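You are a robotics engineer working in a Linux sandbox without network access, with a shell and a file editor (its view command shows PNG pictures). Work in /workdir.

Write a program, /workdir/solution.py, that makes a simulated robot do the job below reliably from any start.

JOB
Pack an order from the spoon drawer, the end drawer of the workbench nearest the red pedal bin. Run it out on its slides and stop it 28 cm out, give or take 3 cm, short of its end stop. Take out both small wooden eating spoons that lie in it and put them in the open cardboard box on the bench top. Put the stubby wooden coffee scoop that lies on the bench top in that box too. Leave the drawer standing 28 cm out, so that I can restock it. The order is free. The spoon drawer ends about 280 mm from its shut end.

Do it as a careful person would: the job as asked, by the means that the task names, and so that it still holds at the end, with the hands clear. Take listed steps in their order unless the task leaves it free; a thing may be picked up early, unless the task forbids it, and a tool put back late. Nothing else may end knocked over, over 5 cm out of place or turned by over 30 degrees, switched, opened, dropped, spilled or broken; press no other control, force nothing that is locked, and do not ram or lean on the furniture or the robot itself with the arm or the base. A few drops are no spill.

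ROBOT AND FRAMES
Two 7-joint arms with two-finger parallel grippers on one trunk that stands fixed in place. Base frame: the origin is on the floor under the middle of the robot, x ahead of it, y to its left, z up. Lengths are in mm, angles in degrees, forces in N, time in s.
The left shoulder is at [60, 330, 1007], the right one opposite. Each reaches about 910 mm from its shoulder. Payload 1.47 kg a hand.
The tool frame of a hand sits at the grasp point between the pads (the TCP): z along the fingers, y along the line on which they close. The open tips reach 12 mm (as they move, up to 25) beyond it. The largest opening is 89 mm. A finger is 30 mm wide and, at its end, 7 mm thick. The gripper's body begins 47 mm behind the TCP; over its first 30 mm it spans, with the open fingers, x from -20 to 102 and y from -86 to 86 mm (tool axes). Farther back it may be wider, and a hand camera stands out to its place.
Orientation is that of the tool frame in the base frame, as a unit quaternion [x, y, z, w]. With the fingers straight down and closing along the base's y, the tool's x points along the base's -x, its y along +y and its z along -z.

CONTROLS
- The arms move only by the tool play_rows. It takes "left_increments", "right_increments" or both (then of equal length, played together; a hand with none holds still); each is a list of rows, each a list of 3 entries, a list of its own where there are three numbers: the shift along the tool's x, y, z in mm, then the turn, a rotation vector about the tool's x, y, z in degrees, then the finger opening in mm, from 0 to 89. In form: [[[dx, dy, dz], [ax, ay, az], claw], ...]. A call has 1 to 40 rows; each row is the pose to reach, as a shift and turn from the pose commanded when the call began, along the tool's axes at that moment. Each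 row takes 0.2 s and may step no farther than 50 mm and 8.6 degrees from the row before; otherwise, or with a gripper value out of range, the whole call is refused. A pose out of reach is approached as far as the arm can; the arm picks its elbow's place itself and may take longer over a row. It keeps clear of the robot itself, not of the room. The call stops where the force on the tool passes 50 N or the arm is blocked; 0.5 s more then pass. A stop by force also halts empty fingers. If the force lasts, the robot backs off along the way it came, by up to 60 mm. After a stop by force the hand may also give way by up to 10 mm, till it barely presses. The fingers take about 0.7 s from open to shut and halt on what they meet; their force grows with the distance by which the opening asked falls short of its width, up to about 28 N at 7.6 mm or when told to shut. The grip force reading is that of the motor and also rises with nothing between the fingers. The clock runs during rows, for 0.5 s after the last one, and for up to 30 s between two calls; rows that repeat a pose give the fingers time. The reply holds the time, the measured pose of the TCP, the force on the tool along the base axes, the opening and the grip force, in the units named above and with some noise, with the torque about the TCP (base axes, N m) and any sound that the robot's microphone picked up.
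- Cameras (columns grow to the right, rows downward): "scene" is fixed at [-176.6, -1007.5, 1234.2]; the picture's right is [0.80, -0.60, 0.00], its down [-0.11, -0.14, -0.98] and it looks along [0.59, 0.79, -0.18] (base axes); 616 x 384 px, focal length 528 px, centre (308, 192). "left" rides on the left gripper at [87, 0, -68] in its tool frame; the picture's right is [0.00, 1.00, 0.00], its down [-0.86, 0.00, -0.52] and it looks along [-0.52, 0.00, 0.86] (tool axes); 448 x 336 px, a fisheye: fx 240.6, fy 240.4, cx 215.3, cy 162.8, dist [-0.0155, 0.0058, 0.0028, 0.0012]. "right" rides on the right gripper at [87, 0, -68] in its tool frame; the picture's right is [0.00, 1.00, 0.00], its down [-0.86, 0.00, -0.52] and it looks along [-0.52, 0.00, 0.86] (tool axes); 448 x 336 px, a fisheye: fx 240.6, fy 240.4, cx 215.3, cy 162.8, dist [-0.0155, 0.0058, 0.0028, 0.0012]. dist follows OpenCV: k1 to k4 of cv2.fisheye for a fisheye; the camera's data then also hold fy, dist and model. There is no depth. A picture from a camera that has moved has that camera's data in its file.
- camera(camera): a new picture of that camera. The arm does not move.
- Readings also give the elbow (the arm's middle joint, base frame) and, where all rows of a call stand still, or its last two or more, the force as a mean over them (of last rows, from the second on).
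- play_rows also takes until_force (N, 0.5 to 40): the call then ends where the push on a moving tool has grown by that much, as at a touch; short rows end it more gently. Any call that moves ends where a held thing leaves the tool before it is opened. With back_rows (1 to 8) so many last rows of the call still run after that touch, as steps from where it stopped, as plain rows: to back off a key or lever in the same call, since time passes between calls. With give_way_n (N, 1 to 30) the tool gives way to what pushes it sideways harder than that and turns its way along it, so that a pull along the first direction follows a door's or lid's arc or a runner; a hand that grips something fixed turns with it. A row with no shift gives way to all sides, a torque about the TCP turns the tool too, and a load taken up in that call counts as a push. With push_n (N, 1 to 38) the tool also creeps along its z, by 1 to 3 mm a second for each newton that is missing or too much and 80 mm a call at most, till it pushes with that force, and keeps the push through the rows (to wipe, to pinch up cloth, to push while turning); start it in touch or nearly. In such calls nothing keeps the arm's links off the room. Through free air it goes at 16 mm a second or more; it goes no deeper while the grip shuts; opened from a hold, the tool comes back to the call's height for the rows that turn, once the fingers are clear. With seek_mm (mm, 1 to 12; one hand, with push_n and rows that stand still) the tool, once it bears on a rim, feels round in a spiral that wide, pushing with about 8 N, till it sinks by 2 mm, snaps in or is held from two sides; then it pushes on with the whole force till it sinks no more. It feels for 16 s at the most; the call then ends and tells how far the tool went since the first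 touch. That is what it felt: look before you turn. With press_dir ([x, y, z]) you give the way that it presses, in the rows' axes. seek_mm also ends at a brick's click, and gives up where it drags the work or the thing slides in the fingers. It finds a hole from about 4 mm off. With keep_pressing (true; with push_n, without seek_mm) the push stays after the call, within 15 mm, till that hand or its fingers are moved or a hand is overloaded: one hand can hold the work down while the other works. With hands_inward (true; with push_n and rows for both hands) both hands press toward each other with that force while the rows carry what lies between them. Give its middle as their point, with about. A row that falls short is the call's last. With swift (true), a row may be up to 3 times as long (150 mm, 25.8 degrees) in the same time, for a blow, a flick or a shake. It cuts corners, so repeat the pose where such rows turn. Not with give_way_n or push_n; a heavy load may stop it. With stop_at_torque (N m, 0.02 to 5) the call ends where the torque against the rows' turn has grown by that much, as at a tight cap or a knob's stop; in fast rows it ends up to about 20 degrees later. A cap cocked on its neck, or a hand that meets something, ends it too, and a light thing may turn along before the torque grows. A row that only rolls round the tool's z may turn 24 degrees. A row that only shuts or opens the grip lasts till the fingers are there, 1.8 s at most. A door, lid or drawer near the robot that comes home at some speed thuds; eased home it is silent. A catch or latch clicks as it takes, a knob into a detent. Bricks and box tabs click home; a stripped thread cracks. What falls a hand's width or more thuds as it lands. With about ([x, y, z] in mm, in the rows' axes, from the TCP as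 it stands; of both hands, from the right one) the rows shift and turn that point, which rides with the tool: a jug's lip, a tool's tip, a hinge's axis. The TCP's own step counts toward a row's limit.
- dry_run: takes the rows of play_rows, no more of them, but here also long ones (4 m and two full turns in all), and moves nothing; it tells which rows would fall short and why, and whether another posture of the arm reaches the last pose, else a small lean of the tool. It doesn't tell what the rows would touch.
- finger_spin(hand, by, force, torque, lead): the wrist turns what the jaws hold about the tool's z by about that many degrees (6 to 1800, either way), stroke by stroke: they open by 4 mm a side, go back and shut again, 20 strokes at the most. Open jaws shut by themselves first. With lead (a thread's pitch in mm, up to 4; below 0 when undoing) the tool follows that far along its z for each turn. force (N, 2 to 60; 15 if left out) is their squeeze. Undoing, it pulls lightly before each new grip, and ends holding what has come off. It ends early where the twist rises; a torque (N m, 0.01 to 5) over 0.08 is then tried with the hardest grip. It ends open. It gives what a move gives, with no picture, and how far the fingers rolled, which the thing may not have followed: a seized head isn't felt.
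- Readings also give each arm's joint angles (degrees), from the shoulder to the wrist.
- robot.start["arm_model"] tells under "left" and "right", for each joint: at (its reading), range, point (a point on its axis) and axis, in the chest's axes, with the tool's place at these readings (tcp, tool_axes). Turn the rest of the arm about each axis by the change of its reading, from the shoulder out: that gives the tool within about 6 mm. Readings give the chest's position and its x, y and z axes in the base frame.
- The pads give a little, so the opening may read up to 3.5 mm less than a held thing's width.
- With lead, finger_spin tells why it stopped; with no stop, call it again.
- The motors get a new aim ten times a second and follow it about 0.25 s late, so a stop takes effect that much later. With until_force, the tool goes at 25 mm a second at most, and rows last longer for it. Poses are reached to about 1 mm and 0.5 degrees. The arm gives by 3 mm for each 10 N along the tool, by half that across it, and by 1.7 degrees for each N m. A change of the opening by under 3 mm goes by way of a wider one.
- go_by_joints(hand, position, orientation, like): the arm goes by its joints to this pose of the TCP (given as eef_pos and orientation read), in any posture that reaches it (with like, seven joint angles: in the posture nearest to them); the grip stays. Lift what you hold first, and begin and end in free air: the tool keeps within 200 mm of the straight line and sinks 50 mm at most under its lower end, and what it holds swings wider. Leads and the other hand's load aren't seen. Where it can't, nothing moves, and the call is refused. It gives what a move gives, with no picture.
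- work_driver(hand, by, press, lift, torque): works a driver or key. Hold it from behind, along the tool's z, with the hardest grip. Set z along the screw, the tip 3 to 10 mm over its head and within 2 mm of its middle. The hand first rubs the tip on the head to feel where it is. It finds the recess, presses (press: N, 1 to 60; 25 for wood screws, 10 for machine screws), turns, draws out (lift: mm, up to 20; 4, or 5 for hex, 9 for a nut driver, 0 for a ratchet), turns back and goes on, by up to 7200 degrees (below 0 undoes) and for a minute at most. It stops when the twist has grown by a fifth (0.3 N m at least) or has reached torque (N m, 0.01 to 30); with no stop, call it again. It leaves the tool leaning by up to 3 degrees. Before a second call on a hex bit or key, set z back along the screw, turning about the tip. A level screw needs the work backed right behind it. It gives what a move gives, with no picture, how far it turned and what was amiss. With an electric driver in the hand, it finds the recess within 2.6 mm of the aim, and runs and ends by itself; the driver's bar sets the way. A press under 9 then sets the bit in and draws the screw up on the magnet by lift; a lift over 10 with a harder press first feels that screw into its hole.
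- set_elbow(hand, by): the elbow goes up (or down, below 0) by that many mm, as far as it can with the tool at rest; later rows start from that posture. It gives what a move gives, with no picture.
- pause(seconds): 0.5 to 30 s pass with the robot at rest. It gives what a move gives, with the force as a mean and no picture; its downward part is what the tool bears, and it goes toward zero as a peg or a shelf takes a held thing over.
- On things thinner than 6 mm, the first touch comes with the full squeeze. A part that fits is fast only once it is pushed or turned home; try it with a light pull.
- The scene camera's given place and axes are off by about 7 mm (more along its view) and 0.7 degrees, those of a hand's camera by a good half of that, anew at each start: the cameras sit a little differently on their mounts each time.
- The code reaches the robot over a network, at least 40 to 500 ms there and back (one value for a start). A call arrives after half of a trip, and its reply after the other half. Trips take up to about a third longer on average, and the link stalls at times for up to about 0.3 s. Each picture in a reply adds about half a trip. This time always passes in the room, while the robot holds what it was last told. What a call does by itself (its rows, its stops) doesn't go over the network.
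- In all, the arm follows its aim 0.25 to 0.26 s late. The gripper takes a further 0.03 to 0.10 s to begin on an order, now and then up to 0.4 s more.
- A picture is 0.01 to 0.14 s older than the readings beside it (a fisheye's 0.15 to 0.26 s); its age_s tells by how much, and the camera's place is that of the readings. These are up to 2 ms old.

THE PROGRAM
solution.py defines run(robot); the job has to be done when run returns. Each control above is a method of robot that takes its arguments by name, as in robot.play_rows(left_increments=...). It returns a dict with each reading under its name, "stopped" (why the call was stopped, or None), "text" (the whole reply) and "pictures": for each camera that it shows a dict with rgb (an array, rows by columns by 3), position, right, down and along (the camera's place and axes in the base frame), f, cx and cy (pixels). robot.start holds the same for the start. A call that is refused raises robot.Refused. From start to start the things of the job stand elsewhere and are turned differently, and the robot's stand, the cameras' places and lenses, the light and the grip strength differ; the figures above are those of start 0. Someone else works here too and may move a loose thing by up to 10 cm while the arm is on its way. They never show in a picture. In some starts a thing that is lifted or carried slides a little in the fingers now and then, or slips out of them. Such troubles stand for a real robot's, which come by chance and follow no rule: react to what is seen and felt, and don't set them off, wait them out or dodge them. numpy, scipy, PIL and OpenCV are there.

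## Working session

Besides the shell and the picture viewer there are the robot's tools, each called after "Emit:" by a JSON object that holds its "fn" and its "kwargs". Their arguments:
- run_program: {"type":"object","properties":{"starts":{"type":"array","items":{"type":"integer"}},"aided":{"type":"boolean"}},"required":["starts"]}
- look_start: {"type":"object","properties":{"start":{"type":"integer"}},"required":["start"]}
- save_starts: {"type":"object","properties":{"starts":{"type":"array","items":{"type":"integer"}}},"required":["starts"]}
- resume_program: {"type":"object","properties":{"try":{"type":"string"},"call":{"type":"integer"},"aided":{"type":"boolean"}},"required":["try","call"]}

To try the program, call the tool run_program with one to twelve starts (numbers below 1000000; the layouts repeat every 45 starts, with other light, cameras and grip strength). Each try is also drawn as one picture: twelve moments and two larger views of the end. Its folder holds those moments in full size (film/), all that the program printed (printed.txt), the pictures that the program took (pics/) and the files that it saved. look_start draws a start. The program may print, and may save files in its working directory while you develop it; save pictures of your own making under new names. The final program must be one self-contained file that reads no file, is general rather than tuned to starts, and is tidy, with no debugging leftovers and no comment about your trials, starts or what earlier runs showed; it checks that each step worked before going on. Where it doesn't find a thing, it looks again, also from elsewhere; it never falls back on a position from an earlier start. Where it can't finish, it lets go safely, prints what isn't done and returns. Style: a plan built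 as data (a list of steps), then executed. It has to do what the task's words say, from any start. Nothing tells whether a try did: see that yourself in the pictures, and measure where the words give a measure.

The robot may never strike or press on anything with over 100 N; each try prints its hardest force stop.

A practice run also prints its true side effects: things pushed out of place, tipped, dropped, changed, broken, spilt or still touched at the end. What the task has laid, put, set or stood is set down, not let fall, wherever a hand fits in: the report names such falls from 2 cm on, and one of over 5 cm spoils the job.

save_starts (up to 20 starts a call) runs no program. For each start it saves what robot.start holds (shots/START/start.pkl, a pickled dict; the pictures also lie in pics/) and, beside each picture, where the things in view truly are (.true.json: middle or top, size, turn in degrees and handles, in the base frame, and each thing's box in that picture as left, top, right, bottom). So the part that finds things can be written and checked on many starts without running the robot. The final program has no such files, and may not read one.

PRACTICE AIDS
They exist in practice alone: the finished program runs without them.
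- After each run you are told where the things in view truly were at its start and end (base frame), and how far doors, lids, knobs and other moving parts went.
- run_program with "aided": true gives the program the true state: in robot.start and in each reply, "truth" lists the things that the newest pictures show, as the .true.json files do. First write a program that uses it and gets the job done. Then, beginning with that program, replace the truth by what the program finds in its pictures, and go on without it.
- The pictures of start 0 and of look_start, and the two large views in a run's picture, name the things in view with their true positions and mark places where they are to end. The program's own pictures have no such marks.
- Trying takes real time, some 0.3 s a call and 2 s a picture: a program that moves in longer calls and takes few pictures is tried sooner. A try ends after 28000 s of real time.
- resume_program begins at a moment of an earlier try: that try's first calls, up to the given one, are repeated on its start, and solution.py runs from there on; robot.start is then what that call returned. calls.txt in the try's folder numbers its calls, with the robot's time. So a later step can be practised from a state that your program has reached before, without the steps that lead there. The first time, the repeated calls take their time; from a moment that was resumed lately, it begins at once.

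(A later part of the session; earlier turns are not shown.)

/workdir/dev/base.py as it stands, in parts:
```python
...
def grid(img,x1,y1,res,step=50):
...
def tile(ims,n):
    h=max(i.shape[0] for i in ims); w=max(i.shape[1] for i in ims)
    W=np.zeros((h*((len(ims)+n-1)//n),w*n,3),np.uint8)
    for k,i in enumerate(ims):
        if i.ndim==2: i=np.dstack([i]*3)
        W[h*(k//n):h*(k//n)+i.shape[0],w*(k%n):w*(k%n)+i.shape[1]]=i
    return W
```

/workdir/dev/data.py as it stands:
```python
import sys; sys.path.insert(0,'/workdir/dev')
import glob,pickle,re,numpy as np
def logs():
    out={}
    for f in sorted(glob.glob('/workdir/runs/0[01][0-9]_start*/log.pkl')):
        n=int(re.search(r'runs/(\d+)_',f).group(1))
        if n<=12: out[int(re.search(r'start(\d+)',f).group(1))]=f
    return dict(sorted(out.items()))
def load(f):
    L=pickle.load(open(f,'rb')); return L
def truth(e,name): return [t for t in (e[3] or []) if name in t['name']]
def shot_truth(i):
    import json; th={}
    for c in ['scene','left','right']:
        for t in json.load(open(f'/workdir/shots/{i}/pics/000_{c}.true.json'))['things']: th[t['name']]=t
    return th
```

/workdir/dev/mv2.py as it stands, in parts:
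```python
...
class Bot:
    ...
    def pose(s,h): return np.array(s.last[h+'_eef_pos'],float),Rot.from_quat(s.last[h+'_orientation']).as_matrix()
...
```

View /workdir/pics/t.png

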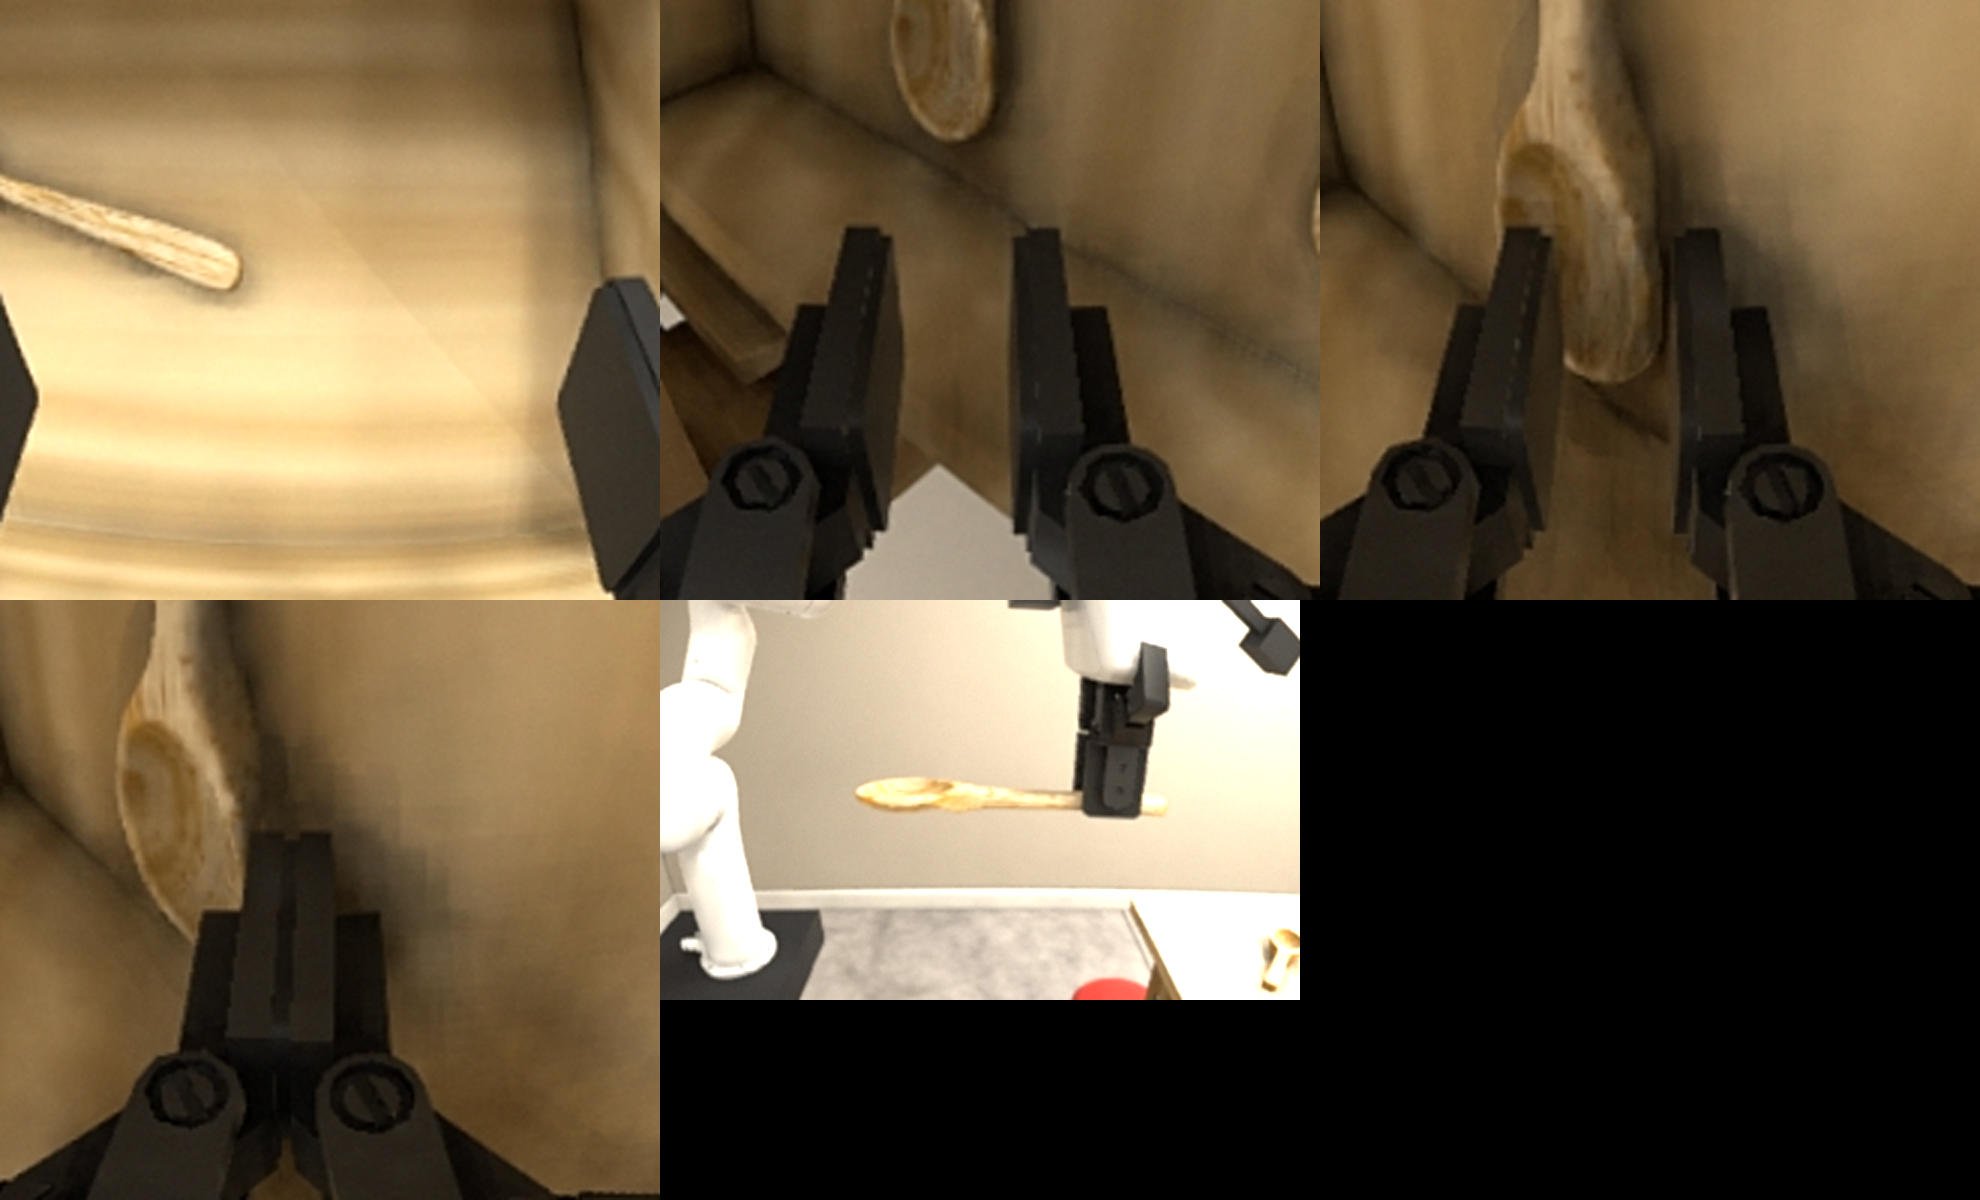

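```bash
mkdir -p /workdir/dev/p; cd /workdir/dev/p; cat > a_geometry.py <<'E'
"""Pack an order: two spoons from the spoon drawer and the coffee scoop go into the box.

Things are found by matching their outlines in the hand cameras' pictures. Grasps and
the ways in and out are chosen by testing a wire model of the hand against the bench,
the drawer and the box. Poses are 4 x 4 matrices in the base frame; mm, degrees, N.
"""
from dataclasses import dataclass
from types import SimpleNamespace

import cv2
import numpy as np
from scipy.optimize import least_squares, minimize
from scipy.spatial.transform import Rotation

# ---------------------------------------------------------------------------- poses

X, Y, Z = np.eye(3)


def shift(x=0.0, y=0.0, z=0.0):
    offsets = np.stack(np.broadcast_arrays(x, y, z), -1)
    poses = np.tile(np.eye(4), offsets.shape[:-1] + (1, 1))
    poses[..., :3, 3] = offsets
    return poses


def spin(axis, degrees):
    vectors = np.asarray(degrees, float)[..., None] * axis
    poses = shift(np.zeros(vectors.shape[:-1]))
    turns = Rotation.from_rotvec(vectors.reshape(-1, 3), degrees=True).as_matrix()
    poses[..., :3, :3] = turns.reshape(vectors.shape[:-1] + (3, 3))
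    return poses


def attitude(lean_x, lean_y, yaw):
    """Fingers down, camera toward `yaw`, then the tips tilted toward +x and +y."""
    lean = np.multiply.outer(lean_y, X) - np.multiply.outer(lean_x, Y)
    return spin(lean, 1.0) @ spin(Z, yaw) @ spin(X, 180)


def angles(pose):
    """The three numbers from which `attitude` makes this orientation."""
    tool = pose[:3, 2]
    lean = unit(tool[:2]) * np.degrees(np.arccos(np.clip(-tool[2], -1, 1)))
    level = attitude(*lean, 0)[:3, :3].T @ pose[:3, 0]
    return np.r_[lean, np.degrees(np.arctan2(-level[1], level[0]))]


def blend(start, end, shares, long_way=False):
    """Poses on the straight way between two poses, the fingers staying downward."""
    first = np.r_[start[:3, 3], angles(start)]
    change = np.r_[end[:3, 3], angles(end)] - first
    change[5] = (change[5] + 180) % 360 - 180
    change[5] -= 360 * np.sign(change[5]) * long_way
    values = (first + np.multiply.outer(shares, change)).T
    return shift(*values[:3]) @ attitude(*values[3:])


def apply(poses, points):
    return points @ poses[..., :3, :3].swapaxes(-1, -2) + poses[..., None, :3, 3]


def lowest(poses, points):
    return (poses[..., 2, :3] @ points.T).min(-1) + poses[..., 2, 3]


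def distance(a, b):
    return np.linalg.norm(a[..., :3, 3] - b[..., :3, 3], axis=-1)


def unit(vectors):
    return vectors / (np.linalg.norm(vectors, axis=-1, keepdims=True) + 1e-9)


def across(vectors, axis):
    return vectors - axis * (vectors * axis).sum(-1, keepdims=True)


def both_signs(*values):
    return sorted({*values, *(-v for v in values)})


def combinations(**choices):
    grids = np.meshgrid(*choices.values(), indexing="ij")
    return SimpleNamespace(**{name: grid.ravel() for name, grid in zip(choices, grids)})


def wire(corners, spacing=7.0):
    corners = np.asarray(corners, float)
    edges = [np.linspace(a, b, int(np.linalg.norm(b - a) / spacing) + 1, endpoint=False)
             for a, b in zip(corners, corners[1:])]
    return np.vstack(edges + [corners[-1:]])


# ------------------------------------------------------------------------ the robot

SHOULDERS = {"left": np.array([60.0, 330, 1007]), "right": np.array([60.0, -330, 1007])}
UPPER_ARM, FOREARM, WRIST_BACK, WRIST_ASIDE, LINK_RADIUS = 297.7, 351.2, 247, 76, 55
CAMERA = np.array([87.0, 0, -68])
OPEN = 89


def finger_parts(opening):
    """Corners of the blade and of the links of the +y finger, on their +x side."""
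    pad = opening / 2
    swing = np.arcsin((pad - 9) / 55)
    tip = 55 * np.cos(swing) - 29.9
    knuckle = [7, 35 + 54 * np.sin(swing + 0.506), 54 * np.cos(swing + 0.506) - 89]
    blade = [[0, pad + 7, tip], [12, pad + 7, tip], [15, pad + 7, tip - 3], [15, pad + 7, tip - 43],
             [15, pad, tip - 43], [15, pad, tip - 3]]
    links = [[7, pad + 13, tip - 11], [8, pad + 14, tip - 38], [12, pad + 18, tip - 45],
             knuckle, [7, 45, -88]]
    return np.array(blade), np.array(links)


def hand_cloud(opening):
    """Points along the edges of the hand, its camera and its wrist, in the tool frame."""
    blade, links = finger_parts(opening)
    finger = np.vstack([wire(blade[:4]), wire(links)])
    body = [[[-22, 0, -47], [-22, 30, -47], [-37, 10, -150]], [[-14, 49, -50], [-20, 41, -150]],
            [[31, 0, -47], [31, 36, -47], [37, 10, -150]], [[22, 50, -50], [20, 41, -150]],
            [[4, 52, -52], [0, 48, -135], [0, 53, -156], [0, 53, -174]],
            [[-33, 17, -82], [-58, 17, -82], [-58, 17, -118], [-38, 17, -118]],
            [[38, 8, -122], [72, 15, -76], [92, 15, -63], [106, 15, -85], [86, 15, -99], [38, 8, -130]]]
    body += [[[38 * np.cos(a), 38 * np.sin(a), z] for z in (-150, -270)] for a in np.radians(range(15, 180, 30))]
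    half = np.vstack([finger, finger * [-1, 1, 1]] + [wire(line, 12) for line in body])
    return np.vstack([half, half * [1, -1, 1]])


def posture(side, poses):
    """Estimate the arm at these tool poses, with its elbow up and a little outward."""
    shoulder, tool = SHOULDERS[side], poses[..., :3, 2]
    flange = poses[..., :3, 3] - WRIST_BACK * tool - shoulder
    span = np.linalg.norm(flange - WRIST_ASIDE * unit(across(flange, tool)), axis=-1, keepdims=True)
    foot = np.minimum((span ** 2 + UPPER_ARM ** 2 - FOREARM ** 2) / (2 * span), UPPER_ARM)
    outward = unit(across(Z + 0.4 * np.sign(shoulder[1]) * Y, unit(flange)))
    elbow = foot * unit(flange) + np.sqrt(np.maximum(UPPER_ARM ** 2 - foot ** 2, 0)) * outward
    aside = unit(across(elbow - flange, tool))
    roll = np.arctan2(-(aside * poses[..., :3, 1]).sum(-1), -(aside * poses[..., :3, 0]).sum(-1))
    return SimpleNamespace(spare=UPPER_ARM + FOREARM - span[..., 0], roll=np.degrees(roll),
                           wrist=shoulder + flange + WRIST_ASIDE * aside, elbow=shoulder + elbow)


# ------------------------------------------------------------------------ the things

# The bench frame lies on the top's front edge, over the middle of the spoon drawer,
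# x pointing into the bench. The drawer's frame is the same, moved out with the drawer.
# The box frame lies on the bench top under the middle of the opening, x lengthwise.
# A block is given by its lowest and its highest corner.
BENCH_TOP = 880.0
BENCH_CORNER = 310.0
BENCH_BLOCKS = [([0, -1500, -19], [900, BENCH_CORNER, 0]),
                ([25, -1500, -62], [900, 270, -19]),
                ([25, 190, -880], [900, 270, -19]),
                ([25, -1500, -880], [900, -190, -19]),
                ([-15, -600, -160], [25, -300, -130])]
DRAWER_FLOOR = -182.0
DRAWER_BLOCKS = [([-14, -190, -200], [44, 190, -69]),
                 ([44, -183, -200], [56, 183, -110]),
                 ([44, 171, -200], [450, 190, -110]),
                 ([44, -190, -200], [450, -171, -110]),
                 ([436, -190, -200], [460, 190, -110])]
HANDLE = shift(-8.5, 0, -145)
BOX_FLOOR, BOX_RIM = 3.0, 90.0
BOX_PROFILE = np.array([[133.5, 63, BOX_RIM], [153.5, 83, 47], [134, 63.5, 0]])
BOX_BLOCKS = [([-156, 60, -20], [156, 86, BOX_RIM]), ([-156, -86, -20], [156, -60, BOX_RIM]),
              ([130, -86, -20], [156, 86, BOX_RIM]), ([-156, -86, -20], [-130, 86, BOX_RIM])]


class Utensil:
    """A handle and a bowl. Its frame lies on the support, x pointing to the bowl."""

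    def __init__(self, name, handle, bowl, heights, stations):
        self.name, self.stations = name, stations
        self.handle = np.array(handle, float)
        self.middle_height = heights[0]
        centre, length, width = bowl
        arc = np.radians(np.linspace(148, 0, 30))
        side = np.vstack([self.handle, np.c_[centre + length * np.cos(arc), width * np.sin(arc)]])
        ring = np.vstack([side, side[-2::-1] * [1, -1]])
        run = np.r_[0, np.cumsum(np.linalg.norm(np.diff(ring, axis=0), axis=1))]
        marks = np.arange(0, run[-1], 3.0)
        x, y = (np.interp(marks, run, column) for column in ring.T)
        self.points = np.c_[x, y, np.interp(x, [centre - length - 15, centre - length], heights)]
        self.normals = unit(np.cross(np.roll(self.points, -1, 0) - np.roll(self.points, 1, 0), Z))
        self.side = side
        self.bowl = centre
        self.cloud = np.vstack([self.points[::3], [[centre, 0, 0], [x.min() + 5, 0, heights[0] - 5]]])
        self.blocks = [([x.min(), -self.handle[:, 1].max(), -20], [centre, self.handle[:, 1].max(), heights[0] + 4]),
                       ([centre - length, -width, -20], [centre + length, width, heights[1] + 3])]

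    def half_width(self, station):
        return np.interp(station, *self.side.T)

    def outline(self, eye):
        return self.points, self.normals


SPOON = Utensil("spoon", [(-86, 0), (-85.5, 5), (-81, 8), (-74, 8.5), (-40, 7.5), (13, 4.7), (22, 6)],
                bowl=(56.5, 29.5, 20.3), heights=(5, 10), stations=(-45, -25, -68, 0))
SCOOP = Utensil("scoop", [(-57, 0), (-56.9, 7), (-54, 9.5), (-46, 10), (-8, 6.5), (1, 8)],
                bowl=(31, 26, 24.5), heights=(13, 17), stations=(-36, -22))


def clearance(poses, cloud, bodies):
    """Least gap between the cloud, carried by each pose, and the bodies (frame, blocks)."""
    gap = np.full(poses.shape[:-2], 100.0)
    cloud = np.asarray(cloud, np.float32).T
    for frame, blocks in bodies:
        local = (np.linalg.inv(frame) @ poses).astype(np.float32)
        points = local[..., :3, :3] @ cloud + local[..., :3, 3:]
        for low, high in np.float32(blocks)[..., None]:
            outside = np.abs(points - (low + high) / 2) - (high - low) / 2
            gap = np.minimum(gap, outside.max(-2).min(-1))
    return gap


def arm_allows(side, poses, bodies):
    """Whether the poses are in easy reach, with the wrist and the forearm clear."""
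    arm = posture(side, poses)
    links = np.stack([arm.wrist + share * (arm.elbow - arm.wrist) for share in (0, 0.2, 0.4)])
    room = clearance(shift(*np.moveaxis(links, -1, 0)), [[0, 0, 0]], bodies).min(0)
    return (arm.spare > 12) & (np.abs(arm.roll) < 150) & (room > LINK_RADIUS)


E
cat > c_plan.py <<'E'
# ------------------------------------------------------------------------- planning

CARRY_HEIGHT = BENCH_TOP + BOX_RIM + 100
HOVER = 1.5
MARGIN = 4.0
RELEASE = 10.0


def crowding(gap):
    """Cost of passing this close to something."""
    return np.where(gap < MARGIN, np.inf, np.maximum(12 - gap, 0) ** 2 / 12)


def ranked(costs):
    return [i for i in np.argsort(costs, kind="stable") if np.isfinite(costs[i])]


def onto(poses, cloud, height):
    """Lower or raise the poses till the cloud's lowest point is at this height."""
    return shift(z=height - lowest(poses, cloud)) @ poses


def grasps(side, kind, item, bodies):
    """Pinches across the handle, best first, and the widest gap that any of them leaves."""
    c = combinations(station=kind.stations, flip=(0, 180), pitch=both_signs(0, 15, 30, 40, 48, 54, 60, 66),
                     roll=both_signs(0, 6), play=(20, 11))
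    tilt = spin(Z, c.flip) @ spin(Y, c.pitch) @ spin(X, c.roll + 180)
    pinch = shift(x=11 * np.clip(-tilt[:, 2, 0] * 4, -1, 1), z=21)
    poses = item @ shift(c.station) @ tilt @ np.linalg.inv(pinch)
    openings = np.round(2 * kind.half_width(c.station) + c.play)
    gaps = np.full(len(poses), -100.0)
    for opening in np.unique(openings):
        cloud, chosen = hand_cloud(opening), openings == opening
        poses[chosen] = onto(poses[chosen], cloud[cloud[:, 2] > 0], item[2, 3] + HOVER)
        chosen &= arm_allows(side, poses, bodies) & (lowest(poses, cloud[cloud[:, 2] < -30]) > item[2, 3] + 10)
        gaps[chosen] = clearance(poses[chosen], cloud, bodies)
    costs = (crowding(gaps) + (c.pitch / 35) ** 2 + np.abs(c.roll) / 2 + (20 - c.play) / 4
             + np.abs(c.station - kind.stations[0]) / 40)
    return [SimpleNamespace(pose=poses[i], opening=openings[i], width=2 * kind.half_width(c.station[i]),
                            held=np.linalg.inv(poses[i]) @ item, cost=costs[i]) for i in ranked(costs)], gaps.max()


def way_out(side, start, opening, load, outward, bodies):
    """Three poses that lead from a place of work up to free air, and their cost."""
    c = combinations(axial=(1, 0), back=np.arange(0, 220, 30), aside=both_signs(0, 50), rise=(60, 95, 140))
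    near = shift(z=14 * (1 - c.axial)) @ start @ shift(z=-22 * c.axial)
    middle = shift(*(np.outer(outward, c.back) + np.outer(np.cross(Z, outward), c.aside) + np.outer(Z, c.rise))) @ start
    top = shift(z=CARRY_HEIGHT - middle[:, 2, 3]) @ middle
    costs = (c.back + np.abs(c.aside) + np.abs(c.rise - 95)) / 150
    costs[~arm_allows(side, np.stack([near, middle, top]), bodies).all(0)] = np.inf
    cloud = hand_cloud(opening)
    load_gap = np.minimum(clearance(start, load, bodies), MARGIN) if len(load) else 0
    for a, b, shares in ((start, near, (0.5, 1)), (near, middle, np.arange(1, 7) / 6), (middle, top, np.arange(1, 9) / 8)):
        for share in shares:
            alive = np.isfinite(costs)
            poses = (a + share * (b - a))[alive]
            gaps = clearance(poses, cloud, bodies)
            if len(load):
                gaps = np.minimum(gaps, clearance(poses, load, bodies) + MARGIN + 0.5 - load_gap * (b is not top))
            costs[alive] += crowding(gaps) / 8
    best = np.argmin(costs)
    return [near[best], middle[best], top[best]], costs[best]


def set_down(side, kind, grasp, spots, floor, bodies, contents):
    """The hand's pose that lays the held thing most gently on one of the spots, and its cost."""
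    cloud, load = hand_cloud(grasp.width + RELEASE), apply(grasp.held, kind.cloud)
    items = onto(spots.poses, np.vstack([kind.cloud, apply(np.linalg.inv(grasp.held), cloud[cloud[:, 2] > 0])]), floor)
    poses = items @ np.linalg.inv(grasp.held)
    fall = np.maximum(items[:, 2, 3] - floor, 0)
    costs = spots.costs + (fall / 8) ** 2
    alive = np.flatnonzero(arm_allows(side, poses, bodies) & (poses[:, 2, 2] < -0.4))
    entry = onto(poses[alive], np.vstack([cloud, load]), BENCH_TOP + BOX_RIM + 25)
    usable = arm_allows(side, np.stack([entry, entry @ shift(z=-100)]), bodies).all(0)
    alive, entry = alive[usable], entry[usable]
    if not len(alive):
        return SimpleNamespace(cost=np.inf)
    costs = costs[alive] + crowding(clearance(poses[alive], cloud, bodies) - 1)
    costs += np.clip(4 - clearance(poses[alive], np.vstack([load, cloud[cloud[:, 2] > 0]]), contents), 0, 8) / 2
    best = np.argmin(costs)
    return SimpleNamespace(pose=poses[alive[best]], entry=entry[best], cost=costs[best], fall=fall[alive[best]])


def resting_spots(kind, frame, bodies, **choices):
    """The poses among these choices in which the thing itself keeps clear of the bodies."""
    c = combinations(**choices)
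    poses = frame @ shift(c.x, c.y) @ spin(Z, c.yaw) @ spin(Y, c.slope) @ spin(X, c.roll)
    costs = crowding(clearance(shift(z=20) @ poses, kind.cloud, bodies) - 5) + (c.roll / 25) ** 2
    return SimpleNamespace(poses=poses[np.isfinite(costs)], costs=costs[np.isfinite(costs)])


def box_spots(kind, box):
    return resting_spots(kind, box, [(box, BOX_BLOCKS)], x=both_signs(0, 30, 60), y=both_signs(0, 12, 24),
                         yaw=range(0, 360, 15), slope=(0, 6, 12, 18, 25, 35), roll=both_signs(0, 15, 27))


E
cd /workdir; cat > dev/t_p.py <<'E'
import sys,time; sys.path.insert(0,'/workdir/dev')
exec(open('/workdir/dev/p/a_geometry.py').read()+open('/workdir/dev/p/c_plan.py').read())
import data,pickle,os
if not os.path.exists('/workdir/dev/truth.pkl'):
    T={}
    for i,f in data.logs().items():
        L=data.load(f); sp={}
        for e in L:
            for t in data.truth(e,'eating'): sp[tuple(np.round(np.array(t['centre'][:2])/15))]=t
        sp=list(sp.values()); sp=[s for k,s in enumerate(sp) if all(np.hypot(*(np.array(s['centre'][:2])-o['centre'][:2]))>15 for o in sp[k+1:])]
        T[i]=dict(hd=data.shot_truth(i)['spoon drawer']['handles'][0],spoons=sp,box=[data.truth(e,'box') for e in L if data.truth(e,'box')][-1][0],scoop=[data.truth(e,'scoop') for e in L if data.truth(e,'scoop')][-1][0],
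           now=[t['now'] for e in L for t in data.truth(e,'spoon drawer')][-1])
    pickle.dump(T,open('/workdir/dev/truth.pkl','wb'))
T=pickle.load(open('/workdir/dev/truth.pkl','rb'))
def world(i,out=280):
    t=T[i]; bench=shift(t['hd'][0]+8.5,t['hd'][1],880); drawer=bench@shift(-out)
    P=lambda t,z: shift(t['centre'][0],t['centre'][1],z)@spin(Z,t['yaw'])
    box=P(t['box'],880)@shift(-2,2.75)
    return bench,drawer,box,[shift(t['now']-out)@P(s,698) for s in t['spoons']],P(t['scoop'],880)
if __name__=='__main__':
  for i in range(int(sys.argv[1]),45,int(sys.argv[2])):
    bench,drawer,box,spoons,scoop=world(i)
    fixed=[(bench,BENCH_BLOCKS),(drawer,DRAWER_BLOCKS),(box,BOX_BLOCKS)]
    for kind,item in [(SPOON,s) for s in spoons]+[(SCOOP,scoop)]:
        t0=time.time(); spots=box_spots(kind,box); best=None; gm=-100
        for side in ('left','right'):
            G,gap=grasps(side,kind,item,fixed); gm=max(gm,gap)
            for g in G[:40]:
                if best and g.cost>best[0]: break
                s=set_down(side,kind,g,spots,883,fixed[2:],[])
                if not np.isfinite(s.cost) or best and g.cost+s.cost>best[0]: continue
                w,c=way_out(side,g.pose,g.opening,apply(g.held,kind.cloud),-X,fixed)
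                tot=g.cost+s.cost+c
                if np.isfinite(tot) and (not best or tot<best[0]): best=(tot,side,g,s,c)
        loc=np.linalg.inv(bench)@item
        print(i,kind.name,np.round(loc[:2,3]),round(np.degrees(np.arctan2(loc[1,0],loc[0,0]))),'gap',round(gm),'NONE' if not best else '%s g%.1f w%.1f s%.1f fall %.0f lean %s'%(best[1],best[2].cost,best[4],best[3].cost,best[3].fall,np.round(angles(best[2].pose))),'t%.1f'%(time.time()-t0),flush=True)
E
export OMP_NUM_THREADS=1; python3 dev/t_p.py 0 45; (timeout 550 python3 dev/t_p.py 0 2 > /tmp/a.txt & timeout 550 python3 dev/t_p.py 1 2 > /tmp/b.txt; wait); cat /tmp/a.txt /tmp/b.txt | sort -n -s > /tmp/c.txt; wc -l /tmp/c.txt; grep NONE /tmp/c.txt
```

```text
0 spoon [-15.  92.] 9 gap 32 left g3.1 w0.7 s29.0 fall 42 lean [ -15.   -2. -171.] t1.0
0 spoon [-35. -51.] 34 gap 38 left g0.8 w0.4 s29.0 fall 42 lean [ -12.   -8. -146.] t1.0
0 scoop [196. 235.] 141 gap 2 NONE t0.1
135 /tmp/c.txt
0 scoop [196. 235.] 141 gap 2 NONE t0.1
1 spoon [ -12. -117.] 175 gap 2 NONE t0.2
1 scoop [160. 126.] 30 gap 2 NONE t0.1
2 spoon [ 34. 120.] -18 gap -7 NONE t0.2
2 spoon [ 10. -48.] 131 gap 12 NONE t0.3
2 scoop [160.  96.] -171 gap 2 NONE t0.1
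3 spoon [ 68. -89.] -46 gap 3 NONE t0.2
3 scoop [198. 169.] 3 gap 2 NONE t0.1
4 scoop [202. 216.] 159 gap 2 NONE t0.1
5 spoon [-184.  -48.] 93 gap -3 NONE t0.2
5 scoop [128. 173.] -25 gap 2 NONE t0.1
6 spoon [-3. 98.] -179 gap 18 NONE t0.6
6 scoop [230. 128.] 111 gap 2 NONE t0.1
7 spoon [37. 75.] 173 gap 3 NONE t0.2
7 spoon [-140. -128.] -162 gap 8 NONE t0.7
7 scoop [ 84. 224.] -127 gap 2 NONE t0.1
8 spoon [-134. -112.] -8 gap 8 NONE t0.4
8 scoop [172. 229.] 54 gap 2 NONE t0.1
9 scoop [164. 188.] 141 gap 2 NONE t0.1
10 scoop [182. 214.] 93 gap 2 NONE t0.1
11 scoop [222. 249.] -38 gap 2 NONE t0.1
12 spoon [-54. 129.] 169 gap -1 NONE t0.2
12 scoop [ 98. 155.] -82 gap 2 NONE t0.1
13 scoop [242. 175.] -123 gap -100 NONE t0.1
14 scoop [222. 227.] 94 gap -100 NONE t0.1
15 spoon [ 28. 115.] -4 gap 3 NONE t0.2
15 spoon [ 37. -47.] -138 gap -9 NONE t0.2
15 scoop [220.  98.] 148 gap -100 NONE t0.1
16 spoon [-31. 118.] -32 gap 2 NONE t0.2
16 scoop [224. 255.] 153 gap 2 NONE t0.1
17 scoop [ 48. 111.] -4 gap 2 NONE t0.1
18 spoon [ -28. -100.] 180 gap 15 NONE t0.6
18 scoop [114. 171.] 173 gap 2 NONE t0.1
19 spoon [  54. -112.] 38 gap -8 NONE t0.2
19 scoop [170. 202.] 79 gap -100 NONE t0.1
20 spoon [-26. 111.] -154 gap 23 NONE t0.7
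20 spoon [ 57. -36.] -131 gap -18 NONE t0.2
20 scoop [232. 234.] 53 gap -100 NONE t0.1
21 spoon [ 45. -38.] 125 gap -12 NONE t0.2
21 scoop [158. 244.] 145 gap 2 NONE t0.1
22 spoon [  1. 123.] 6 gap 4 NONE t0.2
22 scoop [106. 128.] -159 gap 2 NONE t0.1
23 spoon [-191.   -8.] -91 gap -10 NONE t0.2
23 spoon [62. 91.] 120 gap -18 NONE t0.1
23 scoop [158. 177.] -56 gap 2 NONE t0.1
24 scoop [148. 186.] 92 gap -100 NONE t0.1
25 scoop [228. 144.] 124 gap 2 NONE t0.1
26 spoon [-58. 141.] -167 gap -6 NONE t0.2
26 scoop [ 62. 194.] -19 gap 2 NONE t0.1
27 spoon [ -1. -95.] -122 gap -4 NONE t0.2
27 scoop [ 44. 247.] -62 gap 2 NONE t0.1
28 spoon [-19.  55.] -179 gap 35 NONE t1.0
28 scoop [ 76. 112.] -103 gap 2 NONE t0.1
29 scoop [ 90. 188.] -87 gap 2 NONE t0.1
30 scoop [ 82. 104.] 20 gap 2 NONE t0.1
31 spoon [ 35. 125.] -1 gap -3 NONE t0.2
31 spoon [ 10. -59.] 78 gap -4 NONE t0.2
31 scoop [222. 254.] 92 gap 2 NONE t0.1
32 scoop [258. 169.] 88 gap -100 NONE t0.1
33 scoop [ 94. 159.] -105 gap 2 NONE t0.1
34 spoon [66. 59.] -98 gap -20 NONE t0.2
34 spoon [ 76. -71.] 179 gap -18 NONE t0.2
34 scoop [172. 228.] -72 gap 2 NONE t0.1
35 spoon [84. 20.] 93 gap -100 NONE t0.2
35 spoon [  64. -142.] 8 gap -8 NONE t0.2
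35 scoop [ 86. 130.] 44 gap 2 NONE t0.1
36 spoon [ 18. 112.] 178 gap 2 NONE t0.2
36 spoon [  15. -113.] 175 gap 4 NONE t0.2
36 scoop [ 48. 152.] -117 gap 2 NONE t0.1
37 spoon [ -68. -119.] 163 gap 10 NONE t0.5
37 scoop [226. 204.] -90 gap -100 NONE t0.1
38 spoon [-127.  128.] -10 gap 0 NONE t0.2
38 scoop [ 88. 256.] -18 gap 2 NONE t0.1
39 spoon [ 27. 148.] -10 gap -8 NONE t0.2
39 scoop [190.  99.] -162 gap 2 NONE t0.1
40 scoop [150. 118.] 161 gap 2 NONE t0.1
41 scoop [ 74. 125.] 78 gap 2 NONE t0.1
42 spoon [-41. 136.] 11 gap 1 NONE t0.2
42 scoop [196. 163.] -118 gap -100 NONE t0.1
43 spoon [-191.   83.] 92 gap -9 NONE t0.2
43 spoon [ 80. -89.] 179 gap -18 NONE t0.1
43 scoop [202. 276.] 28 gap 2 NONE t0.1
44 spoon [55. 61.] 92 gap -20 NONE t0.2
44 scoop [134. 175.] 46 gap 2 NONE t0.1
```

```bash
cd /workdir; python3 - <<'E'
s=open('dev/p/a_geometry.py').read()
s=s.replace("stations=(-45, -25, -68, 0))","stations={-45: 0, -68: 0.5, -20: 0.5, 6: 1.5, 56.5: 6})").replace("stations=(-36, -22))","stations={-36: 0, -22: 0.5, -46: 0.5})")
s=s.replace("(arm.spare > 12)","(arm.spare > 6)")
open('dev/p/a_geometry.py','w').write(s)
s=open('dev/p/c_plan.py').read()
s=s.replace("station=kind.stations,","station=list(kind.stations),")
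s=s.replace("+ np.abs(c.station - kind.stations[0]) / 40)","+ [kind.stations[s] for s in c.station])")
s=s.replace("slope=(0, 6, 12, 18, 25, 35), roll=both_signs(0, 15, 27))","slope=(0, 6, 12, 18, 25, 32, 40), roll=both_signs(0, 12, 22, 32))").replace("y=both_signs(0, 12, 24)","y=both_signs(0, 14, 28)")
s+='''def nudges(side, kind, item, goal, bodies):
    """Sideways pushes with the shut fingertips that bring the thing nearer to the goal, best first."""
    c = combinations(lean=(0, 22, 36, 46, 53, 59), toward=range(0, 360, 30), yaw=range(0, 360, 30))
    cloud = hand_cloud(0)
    tips = cloud[cloud[:, 2] > -10]
    toward = np.radians(c.toward)
    tilts = onto(attitude(c.lean * np.cos(toward), c.lean * np.sin(toward), c.yaw), tips, HOVER)
    upright = lowest(tilts, cloud[cloud[:, 2] < -30]) > 10
    tilts, leans = tilts[upright], c.lean[upright]
    points = apply(tilts, tips)
    middle = np.average(points[..., 0], 1, points[..., 2] < HOVER + 3)
    end, options = kind.side[0, 0], []
    for station, pivot in ((end + 22, kind.bowl), (end / 2, kind.bowl), (kind.bowl - 45, None), (kind.bowl, end + 15)):
        for sign in (1, -1):
            top = np.interp(station, *kind.points[:len(kind.points) // 2, ::2].T) + 2
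            front = np.where(points[..., 2] < top, sign * points[..., 1], -np.inf).max(1)
            starts = item @ shift(station - middle, -sign * (kind.half_width(station) + 2 + front)) @ tilts
            usable = arm_allows(side, starts, bodies)
            starts, base = starts[usable], (leans[usable] / 35) ** 2
            gaps = clearance(starts, cloud, bodies)
            for stroke in (20, 40, 60):
                ends = shift(*(sign * stroke * item[:3, 1])) @ starts
                gaps[gaps >= MARGIN] = np.minimum(gaps[gaps >= MARGIN], clearance(ends[gaps >= MARGIN], cloud, bodies))
                if pivot is None:
                    outcome = item @ shift(y=sign * stroke)
                else:
                    swing = np.degrees(np.arctan(sign * stroke / (station - pivot)))
                    outcome = item @ shift(pivot) @ spin(Z, swing) @ shift(-pivot)
                gain = remoteness(kind, item, goal) - remoteness(kind, outcome, goal)
                squeeze = max(0, -clearance(outcome, kind.cloud, bodies))
                costs = base + crowding(gaps) - gain / 2 + 3 * squeeze
                options += [SimpleNamespace(start=starts[i], end=ends[i], outcome=outcome, cost=costs[i], gain=gain,
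                                            info=(station, sign, stroke, round(gaps[i])))
                            for i in ranked(costs)[:3] if gain > 3]
    return sorted(options, key=lambda option: option.cost)


def remoteness(kind, item, goal):
    stations = item @ shift(np.array(list(kind.stations)))
    reach = distance(stations, goal)
    return (reach.min() + reach[:3].mean()) / 2


'''
open('dev/p/c_plan.py','w').write(s)
s=open('dev/t_p.py').read()
s=s[:s.index("if __name__")]+'''
def transfer(kind,item,bodies,box,spots):
    best=None; anyg=False
    for side in ('left','right'):
        G,gap=grasps(side,kind,item,bodies); anyg|=bool(G)
        for g in G:
            if best and g.cost+2>best[0]: break
            s=set_down(side,kind,g,spots,883,[(box,BOX_BLOCKS)],[])
            if not np.isfinite(s.cost) or best and g.cost+s.cost>best[0]: continue
            w,c=way_out(side,g.pose,g.opening,apply(g.held,kind.cloud),-X,bodies)
            tot=g.cost+s.cost+c
            if np.isfinite(tot) and (not best or tot<best[0]): best=(tot,side,g,s,c)
    return best,anyg
def loc(bench,item):
    l=np.linalg.inv(bench)@item; return '(%.0f %.0f %.0f)'%(l[0,3],l[1,3],np.degrees(np.arctan2(l[1,0],l[0,0])))
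def desc(best): return '%s g%.0f w%.0f s%.0f fall %.0f st %.0f'%(best[1][0],best[2].cost,best[4],best[3].cost,best[3].fall,np.linalg.inv(best[2].held)[0,3])
if __name__=='__main__':
  for i in range(int(sys.argv[1]),45,int(sys.argv[2])):
    bench,drawer,box,spoons,scoop=world(i)
    for kind,item in [(SPOON,s) for s in spoons]+[(SCOOP,scoop)]:
        t0=time.time(); spots=box_spots(kind,box); txt=loc(bench,item); dr=drawer
        for k in range(6):
            bodies=[(bench,BENCH_BLOCKS),(dr,DRAWER_BLOCKS),(box,BOX_BLOCKS)] if kind is SPOON else [(box,BOX_BLOCKS)]
            best,anyg=transfer(kind,item,bodies,box,spots)
            if best: txt+=' '+desc(best); break
            if anyg or kind is SCOOP:
                txt+=' STAGE' if anyg else ' UNREACHABLE'; item=shift(z=-182)@bench@shift(-125)@spin(Z,10)
                best,_=transfer(kind,item,[(bench,BENCH_BLOCKS),(dr,DRAWER_BLOCKS),(box,BOX_BLOCKS)],box,spots); txt+=' '+(desc(best) if best else 'NONE'); break
            N=sorted([(n.cost,k,s,n) for s in ('left','right') for k,n in enumerate(nudges(s,kind,item,bench@shift(-125,0,-182),bodies))],key=lambda t:t[0])
            for _,_,s,n in N:
                if all(np.isfinite(way_out(s,p,0,[],-X,bodies)[1]) for p in (n.start,n.end)):
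                    item=n.outcome; txt+=' nudge %s %s l%.0f'%(s[0],[int(v) for v in n.info],np.hypot(*angles(n.start)[:2])); break
            else:
                if dr is drawer: dr=shift(-25)@drawer; item=shift(-25)@item; txt+=' PULL'
                else: txt+=' STUCK'; break
        print(i,kind.name,txt,'t%.0f'%(time.time()-t0),flush=True)
'''
open('dev/t_p.py','w').write(s)
E
export OMP_NUM_THREADS=1; (timeout 570 python3 dev/t_p.py 0 2 > /tmp/a.txt & timeout 570 python3 dev/t_p.py 1 2 > /tmp/b.txt; wait); cat /tmp/a.txt /tmp/b.txt | sort -n -s > /tmp/c.txt; cat /tmp/c.txt
```

```text
0 spoon (-15 92 9) l g4 w1 s22 fall 38 st -73 t5
0 spoon (-35 -51 34) l g1 w0 s25 fall 39 st -73 t4
0 scoop (196 235 141) STAGE NONE t9
1 spoon (-12 -117 175) nudge l [11, -1, 60, 9] l22 STAGE r g0 w0 s13 fall 27 st -50 t10
1 spoon (-125 9 169) r g4 w0 s7 fall 17 st -73 t6
1 scoop (160 126 30) r g1 w0 s4 fall 10 st -41 t7
2 spoon (34 120 -18) nudge l [11, -1, 60, 8] l46 r g1 w1 s9 fall 18 st -68 t5
2 spoon (10 -48 131) STAGE r g4 w0 s8 fall 12 st -15 t9
2 scoop (160 96 -171) STAGE r g2 w0 s6 fall 4 st -17 t15
3 spoon (-128 84 7) l g4 w0 s17 fall 27 st -25 t4
3 spoon (68 -89 -46) nudge l [-64, -1, 40, 13] l46 l g6 w1 s7 fall 20 st -78 t2
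3 scoop (198 169 3) l g1 w0 s6 fall 7 st -23 t1
4 spoon (-113 81 3) r g4 w1 s17 fall 28 st -25 t4
4 spoon (-70 -81 -15) r g6 w1 s11 fall 20 st -25 t3
4 scoop (202 216 159) STAGE r g2 w0 s6 fall 4 st -17 t6
5 spoon (-48 123 20) r g1 w1 s8 fall 12 st -69 t3
5 spoon (-184 -48 93) nudge l [11, -1, 60, 9] l46 r g4 w0 s6 fall 12 st -68 t11
5 scoop (128 173 -25) r g5 w0 s5 fall 11 st -44 t5
6 spoon (-3 98 -179) STAGE r g5 w0 s10 fall 18 st -67 t9
6 spoon (-118 -102 36) r g5 w0 s26 fall 38 st -44 t4
6 scoop (230 128 111) STAGE r g4 w0 s7 fall 13 st -22 t10
7 spoon (37 75 173) STAGE r g5 w0 s10 fall 18 st -67 t5
7 spoon (-140 -128 -162) r g11 w2 s39 fall 48 st -15 t1
7 scoop (84 224 -127) STAGE r g4 w0 s12 fall 23 st -51 t8
8 spoon (-134 -112 -8) r g5 w1 s42 fall 49 st -50 t1
8 spoon (50 -7 -12) r g9 w1 s21 fall 28 st -58 t2
8 scoop (172 229 54) l g3 w0 s15 fall 23 st -36 t2
9 spoon (-18 75 20) r g1 w1 s5 fall 17 st -69 t5
9 spoon (-16 -105 -38) r g1 w2 s5 fall 17 st -69 t4
9 scoop (164 188 141) l g2 w0 s8 fall 10 st -14 t9
10 spoon (-86 -110 -162) l g4 w0 s10 fall 18 st -67 t4
10 spoon (-21 55 39) r g2 w0 s8 fall 20 st -73 t8
10 scoop (182 214 93) l g2 w0 s8 fall 10 st -14 t9
11 spoon (-89 0 1) r g4 w0 s6 fall 12 st -68 t8
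11 spoon (-40 -94 178) r g3 w0 s8 fall 5 st 11 t4
11 scoop (222 249 -38) STAGE r g2 w0 s6 fall 4 st -17 t11
12 spoon (-134 -97 -29) r g0 w0 s13 fall 27 st -50 t3
12 spoon (-54 129 169) nudge l [11, 1, 60, 12] l36 r g3 w0 s8 fall 5 st 11 t7
12 scoop (98 155 -82) STAGE r g2 w0 s6 fall 4 st -17 t13
13 spoon (-100 71 -180) l g1 w0 s10 fall 18 st -67 t9
13 spoon (-114 -69 -9) l g1 w0 s10 fall 18 st -73 t6
13 scoop (242 175 -123) UNREACHABLE r g2 w0 s6 fall 4 st -17 t8
14 spoon (-125 93 173) l g1 w0 s10 fall 18 st -67 t7
14 spoon (55 -29 -24) l g5 w2 s11 fall 18 st -73 t1
14 scoop (222 227 94) UNREACHABLE l g2 w0 s6 fall 4 st -17 t4
15 spoon (28 115 -4) nudge l [11, -1, 60, 11] l46 r g1 w1 s17 fall 29 st -63 t5
15 spoon (37 -47 -138) nudge l [11, -1, 60, 12] l46 STAGE r g5 w0 s10 fall 18 st -67 t8
15 scoop (220 98 148) STAGE r g4 w0 s7 fall 13 st -22 t7
16 spoon (-31 118 -32) nudge l [11, -1, 60, 14] l22 r g4 w0 s6 fall 12 st -68 t8
16 spoon (-45 -42 27) l g1 w1 s5 fall 17 st -69 t3
16 scoop (224 255 153) STAGE l g2 w0 s6 fall 4 st -17 t11
17 spoon (-63 46 1) r g0 w0 s13 fall 27 st -50 t6
17 spoon (-137 -40 -1) r g3 w1 s12 fall 27 st -50 t4
17 scoop (48 111 -4) r g1 w0 s4 fall 6 st -37 t5
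18 spoon (-147 44 -65) r g5 w0 s12 fall 27 st -50 t8
18 spoon (-28 -100 180) STAGE r g0 w0 s13 fall 27 st -50 t7
18 scoop (114 171 173) STAGE r g2 w0 s6 fall 4 st -17 t11
19 spoon (54 -112 38) PULL nudge r [11, 1, 60, 8] l46 l g8 w2 s26 fall 39 st -73 t2
19 spoon (28 107 39) r g6 w1 s21 fall 28 st -58 t2
19 scoop (170 202 79) UNREACHABLE r g6 w0 s17 fall 26 st -17 t6
20 spoon (-26 111 -154) STAGE r g7 w0 s22 fall 37 st -67 t8
20 spoon (57 -36 -131) nudge r [56, -1, 60, 8] l46 STAGE r g7 w0 s22 fall 37 st -67 t6
20 scoop (232 234 53) UNREACHABLE r g6 w0 s17 fall 26 st -17 t5
21 spoon (-139 81 13) l g4 w0 s20 fall 28 st -44 t3
21 spoon (45 -38 125) STAGE l g1 w0 s27 fall 37 st -25 t5
21 scoop (158 244 145) STAGE NONE t6
22 spoon (1 123 6) nudge l [11, -1, 60, 11] l46 r g2 w1 s11 fall 23 st -73 t6
22 spoon (-122 -15 23) r g2 w0 s10 fall 18 st -67 t6
22 scoop (106 128 -159) l g0 w0 s10 fall 23 st -46 t10
23 spoon (-191 -8 -91) nudge l [11, 1, 60, 6] l46 r g4 w0 s14 fall 28 st -73 t14
23 spoon (62 91 120) PULL nudge l [11, 1, 60, 8] l46 STAGE r g4 w0 s14 fall 28 st -73 t7
23 scoop (158 177 -56) STAGE r g3 w0 s12 fall 19 st -41 t7
24 spoon (-135 110 -31) r g8 w0 s17 fall 28 st -25 t3
24 spoon (-90 -76 -10) r g0 w0 s13 fall 27 st -50 t4
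24 scoop (148 186 92) UNREACHABLE r g2 w0 s6 fall 4 st -17 t3
25 spoon (-131 119 -148) r g5 w1 s28 fall 39 st 1 t1
25 spoon (-154 -48 105) r g1 w0 s11 fall 18 st -73 t6
25 scoop (228 144 124) l g2 w0 s8 fall 10 st -14 t2
26 spoon (-58 141 -167) nudge l [11, 1, 60, 10] l36 r g3 w0 s8 fall 5 st 11 t5
26 spoon (-94 -16 33) r g4 w0 s7 fall 17 st -46 t6
26 scoop (62 194 -19) STAGE r g2 w0 s6 fall 4 st -17 t11
27 spoon (-89 83 -6) r g1 w1 s23 fall 38 st -67 t6
27 spoon (-1 -95 -122) nudge l [11, -1, 60, 18] l36 l g4 w0 s23 fall 38 st -67 t5
27 scoop (44 247 -62) l g0 w0 s10 fall 23 st -46 t10
28 spoon (-19 55 -179) STAGE r g3 w0 s12 fall 27 st -50 t9
28 spoon (-31 -25 -4) r g1 w0 s10 fall 18 st -73 t6
28 scoop (76 112 -103) l g4 w0 s16 fall 28 st -41 t2
29 spoon (-79 63 -178) r g3 w0 s8 fall 5 st 11 t6
29 spoon (-135 -109 10) r g10 w1 s13 fall 28 st -50 t1
29 scoop (90 188 -87) l g4 w0 s10 fall 24 st -46 t4
30 spoon (-100 81 -2) r g1 w0 s10 fall 18 st -67 t6
30 spoon (-32 11 10) r g1 w0 s5 fall 17 st -69 t4
30 scoop (82 104 20) r g1 w0 s4 fall 13 st -37 t7
31 spoon (35 125 -1) nudge r [11, -1, 60, 7] l59 r g2 w1 s6 fall 17 st -73 t3
31 spoon (10 -59 78) nudge l [11, 1, 60, 10] l36 r g1 w0 s9 fall 18 st -68 t4
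31 scoop (222 254 92) STAGE r g2 w0 s6 fall 4 st -17 t8
32 spoon (57 8 17) r g1 w1 s5 fall 17 st -69 t2
32 spoon (-124 -66 -143) r g3 w0 s7 fall 17 st -40 t10
32 scoop (258 169 88) UNREACHABLE r g2 w0 s6 fall 4 st -17 t11
33 spoon (-73 115 156) r g2 w1 s10 fall 18 st -67 t1
33 spoon (-151 -30 129) r g1 w0 s8 fall 17 st -73 t6
33 scoop (94 159 -105) r g2 w0 s8 fall 10 st -14 t6
34 spoon (66 59 -98) PULL nudge r [11, -1, 60, 6] l46 STAGE r g4 w0 s30 fall 39 st -50 t7
34 spoon (76 -71 179) STAGE NONE t4
34 scoop (172 228 -72) STAGE NONE t4
35 spoon (84 20 93) PULL STUCK t1
35 spoon (64 -142 8) PULL STUCK t1
35 scoop (86 130 44) l g4 w0 s10 fall 23 st -46 t1
36 spoon (18 112 178) nudge l [11, 1, 60, 19] l46 STAGE r g0 w0 s13 fall 27 st -50 t6
36 spoon (15 -113 175) nudge l [11, -1, 60, 20] l46 STAGE r g0 w0 s13 fall 27 st -50 t5
36 scoop (48 152 -117) l g1 w0 s4 fall 6 st -37 t3
37 spoon (-7 27 -26) r g2 w1 s8 fall 20 st -73 t6
37 spoon (-68 -119 163) r g8 w0 s10 fall 9 st 11 t2
37 scoop (226 204 -90) UNREACHABLE r g2 w0 s6 fall 4 st -17 t9
38 spoon (-127 128 -10) nudge l [11, -1, 60, 10] l22 r g4 w1 s17 fall 28 st -25 t5
38 spoon (-130 1 -11) r g4 w0 s17 fall 28 st -25 t5
38 scoop (88 256 -18) l g1 w0 s4 fall 10 st -47 t2
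39 spoon (27 148 -10) PULL STUCK t1
39 spoon (-101 -38 -38) r g2 w0 s7 fall 18 st -63 t10
39 scoop (190 99 -162) l g2 w0 s8 fall 10 st -14 t7
40 spoon (-68 92 4) r g1 w1 s12 fall 27 st -73 t4
40 spoon (-87 -28 -129) r g3 w0 s8 fall 5 st 11 t6
40 scoop (150 118 161) STAGE r g2 w0 s6 fall 4 st -17 t5
41 spoon (-29 89 10) r g1 w0 s5 fall 17 st -69 t5
41 spoon (-33 -44 -52) r g1 w0 s5 fall 17 st -69 t5
41 scoop (74 125 78) r g1 w0 s4 fall 13 st -37 t11
42 spoon (-35 -54 0) r g4 w0 s20 fall 28 st -73 t6
42 spoon (-41 136 11) nudge l [11, -1, 60, 9] l46 r g4 w0 s20 fall 28 st -73 t6
42 scoop (196 163 -118) UNREACHABLE NONE t6
43 spoon (-191 83 92) nudge l [11, -1, 40, 8] l36 r g3 w0 s5 fall 17 st -69 t8
43 spoon (80 -89 179) STAGE r g0 w0 s13 fall 27 st -50 t6
43 scoop (202 276 28) r g2 w0 s4 fall 13 st -44 t8
44 spoon (55 61 92) PULL nudge l [11, 1, 60, 8] l46 r g7 w1 s28 fall 41 st -78 t2
44 spoon (-96 47 72) r g1 w0 s26 fall 39 st -73 t11
44 scoop (134 175 46) STAGE NONE t13
```

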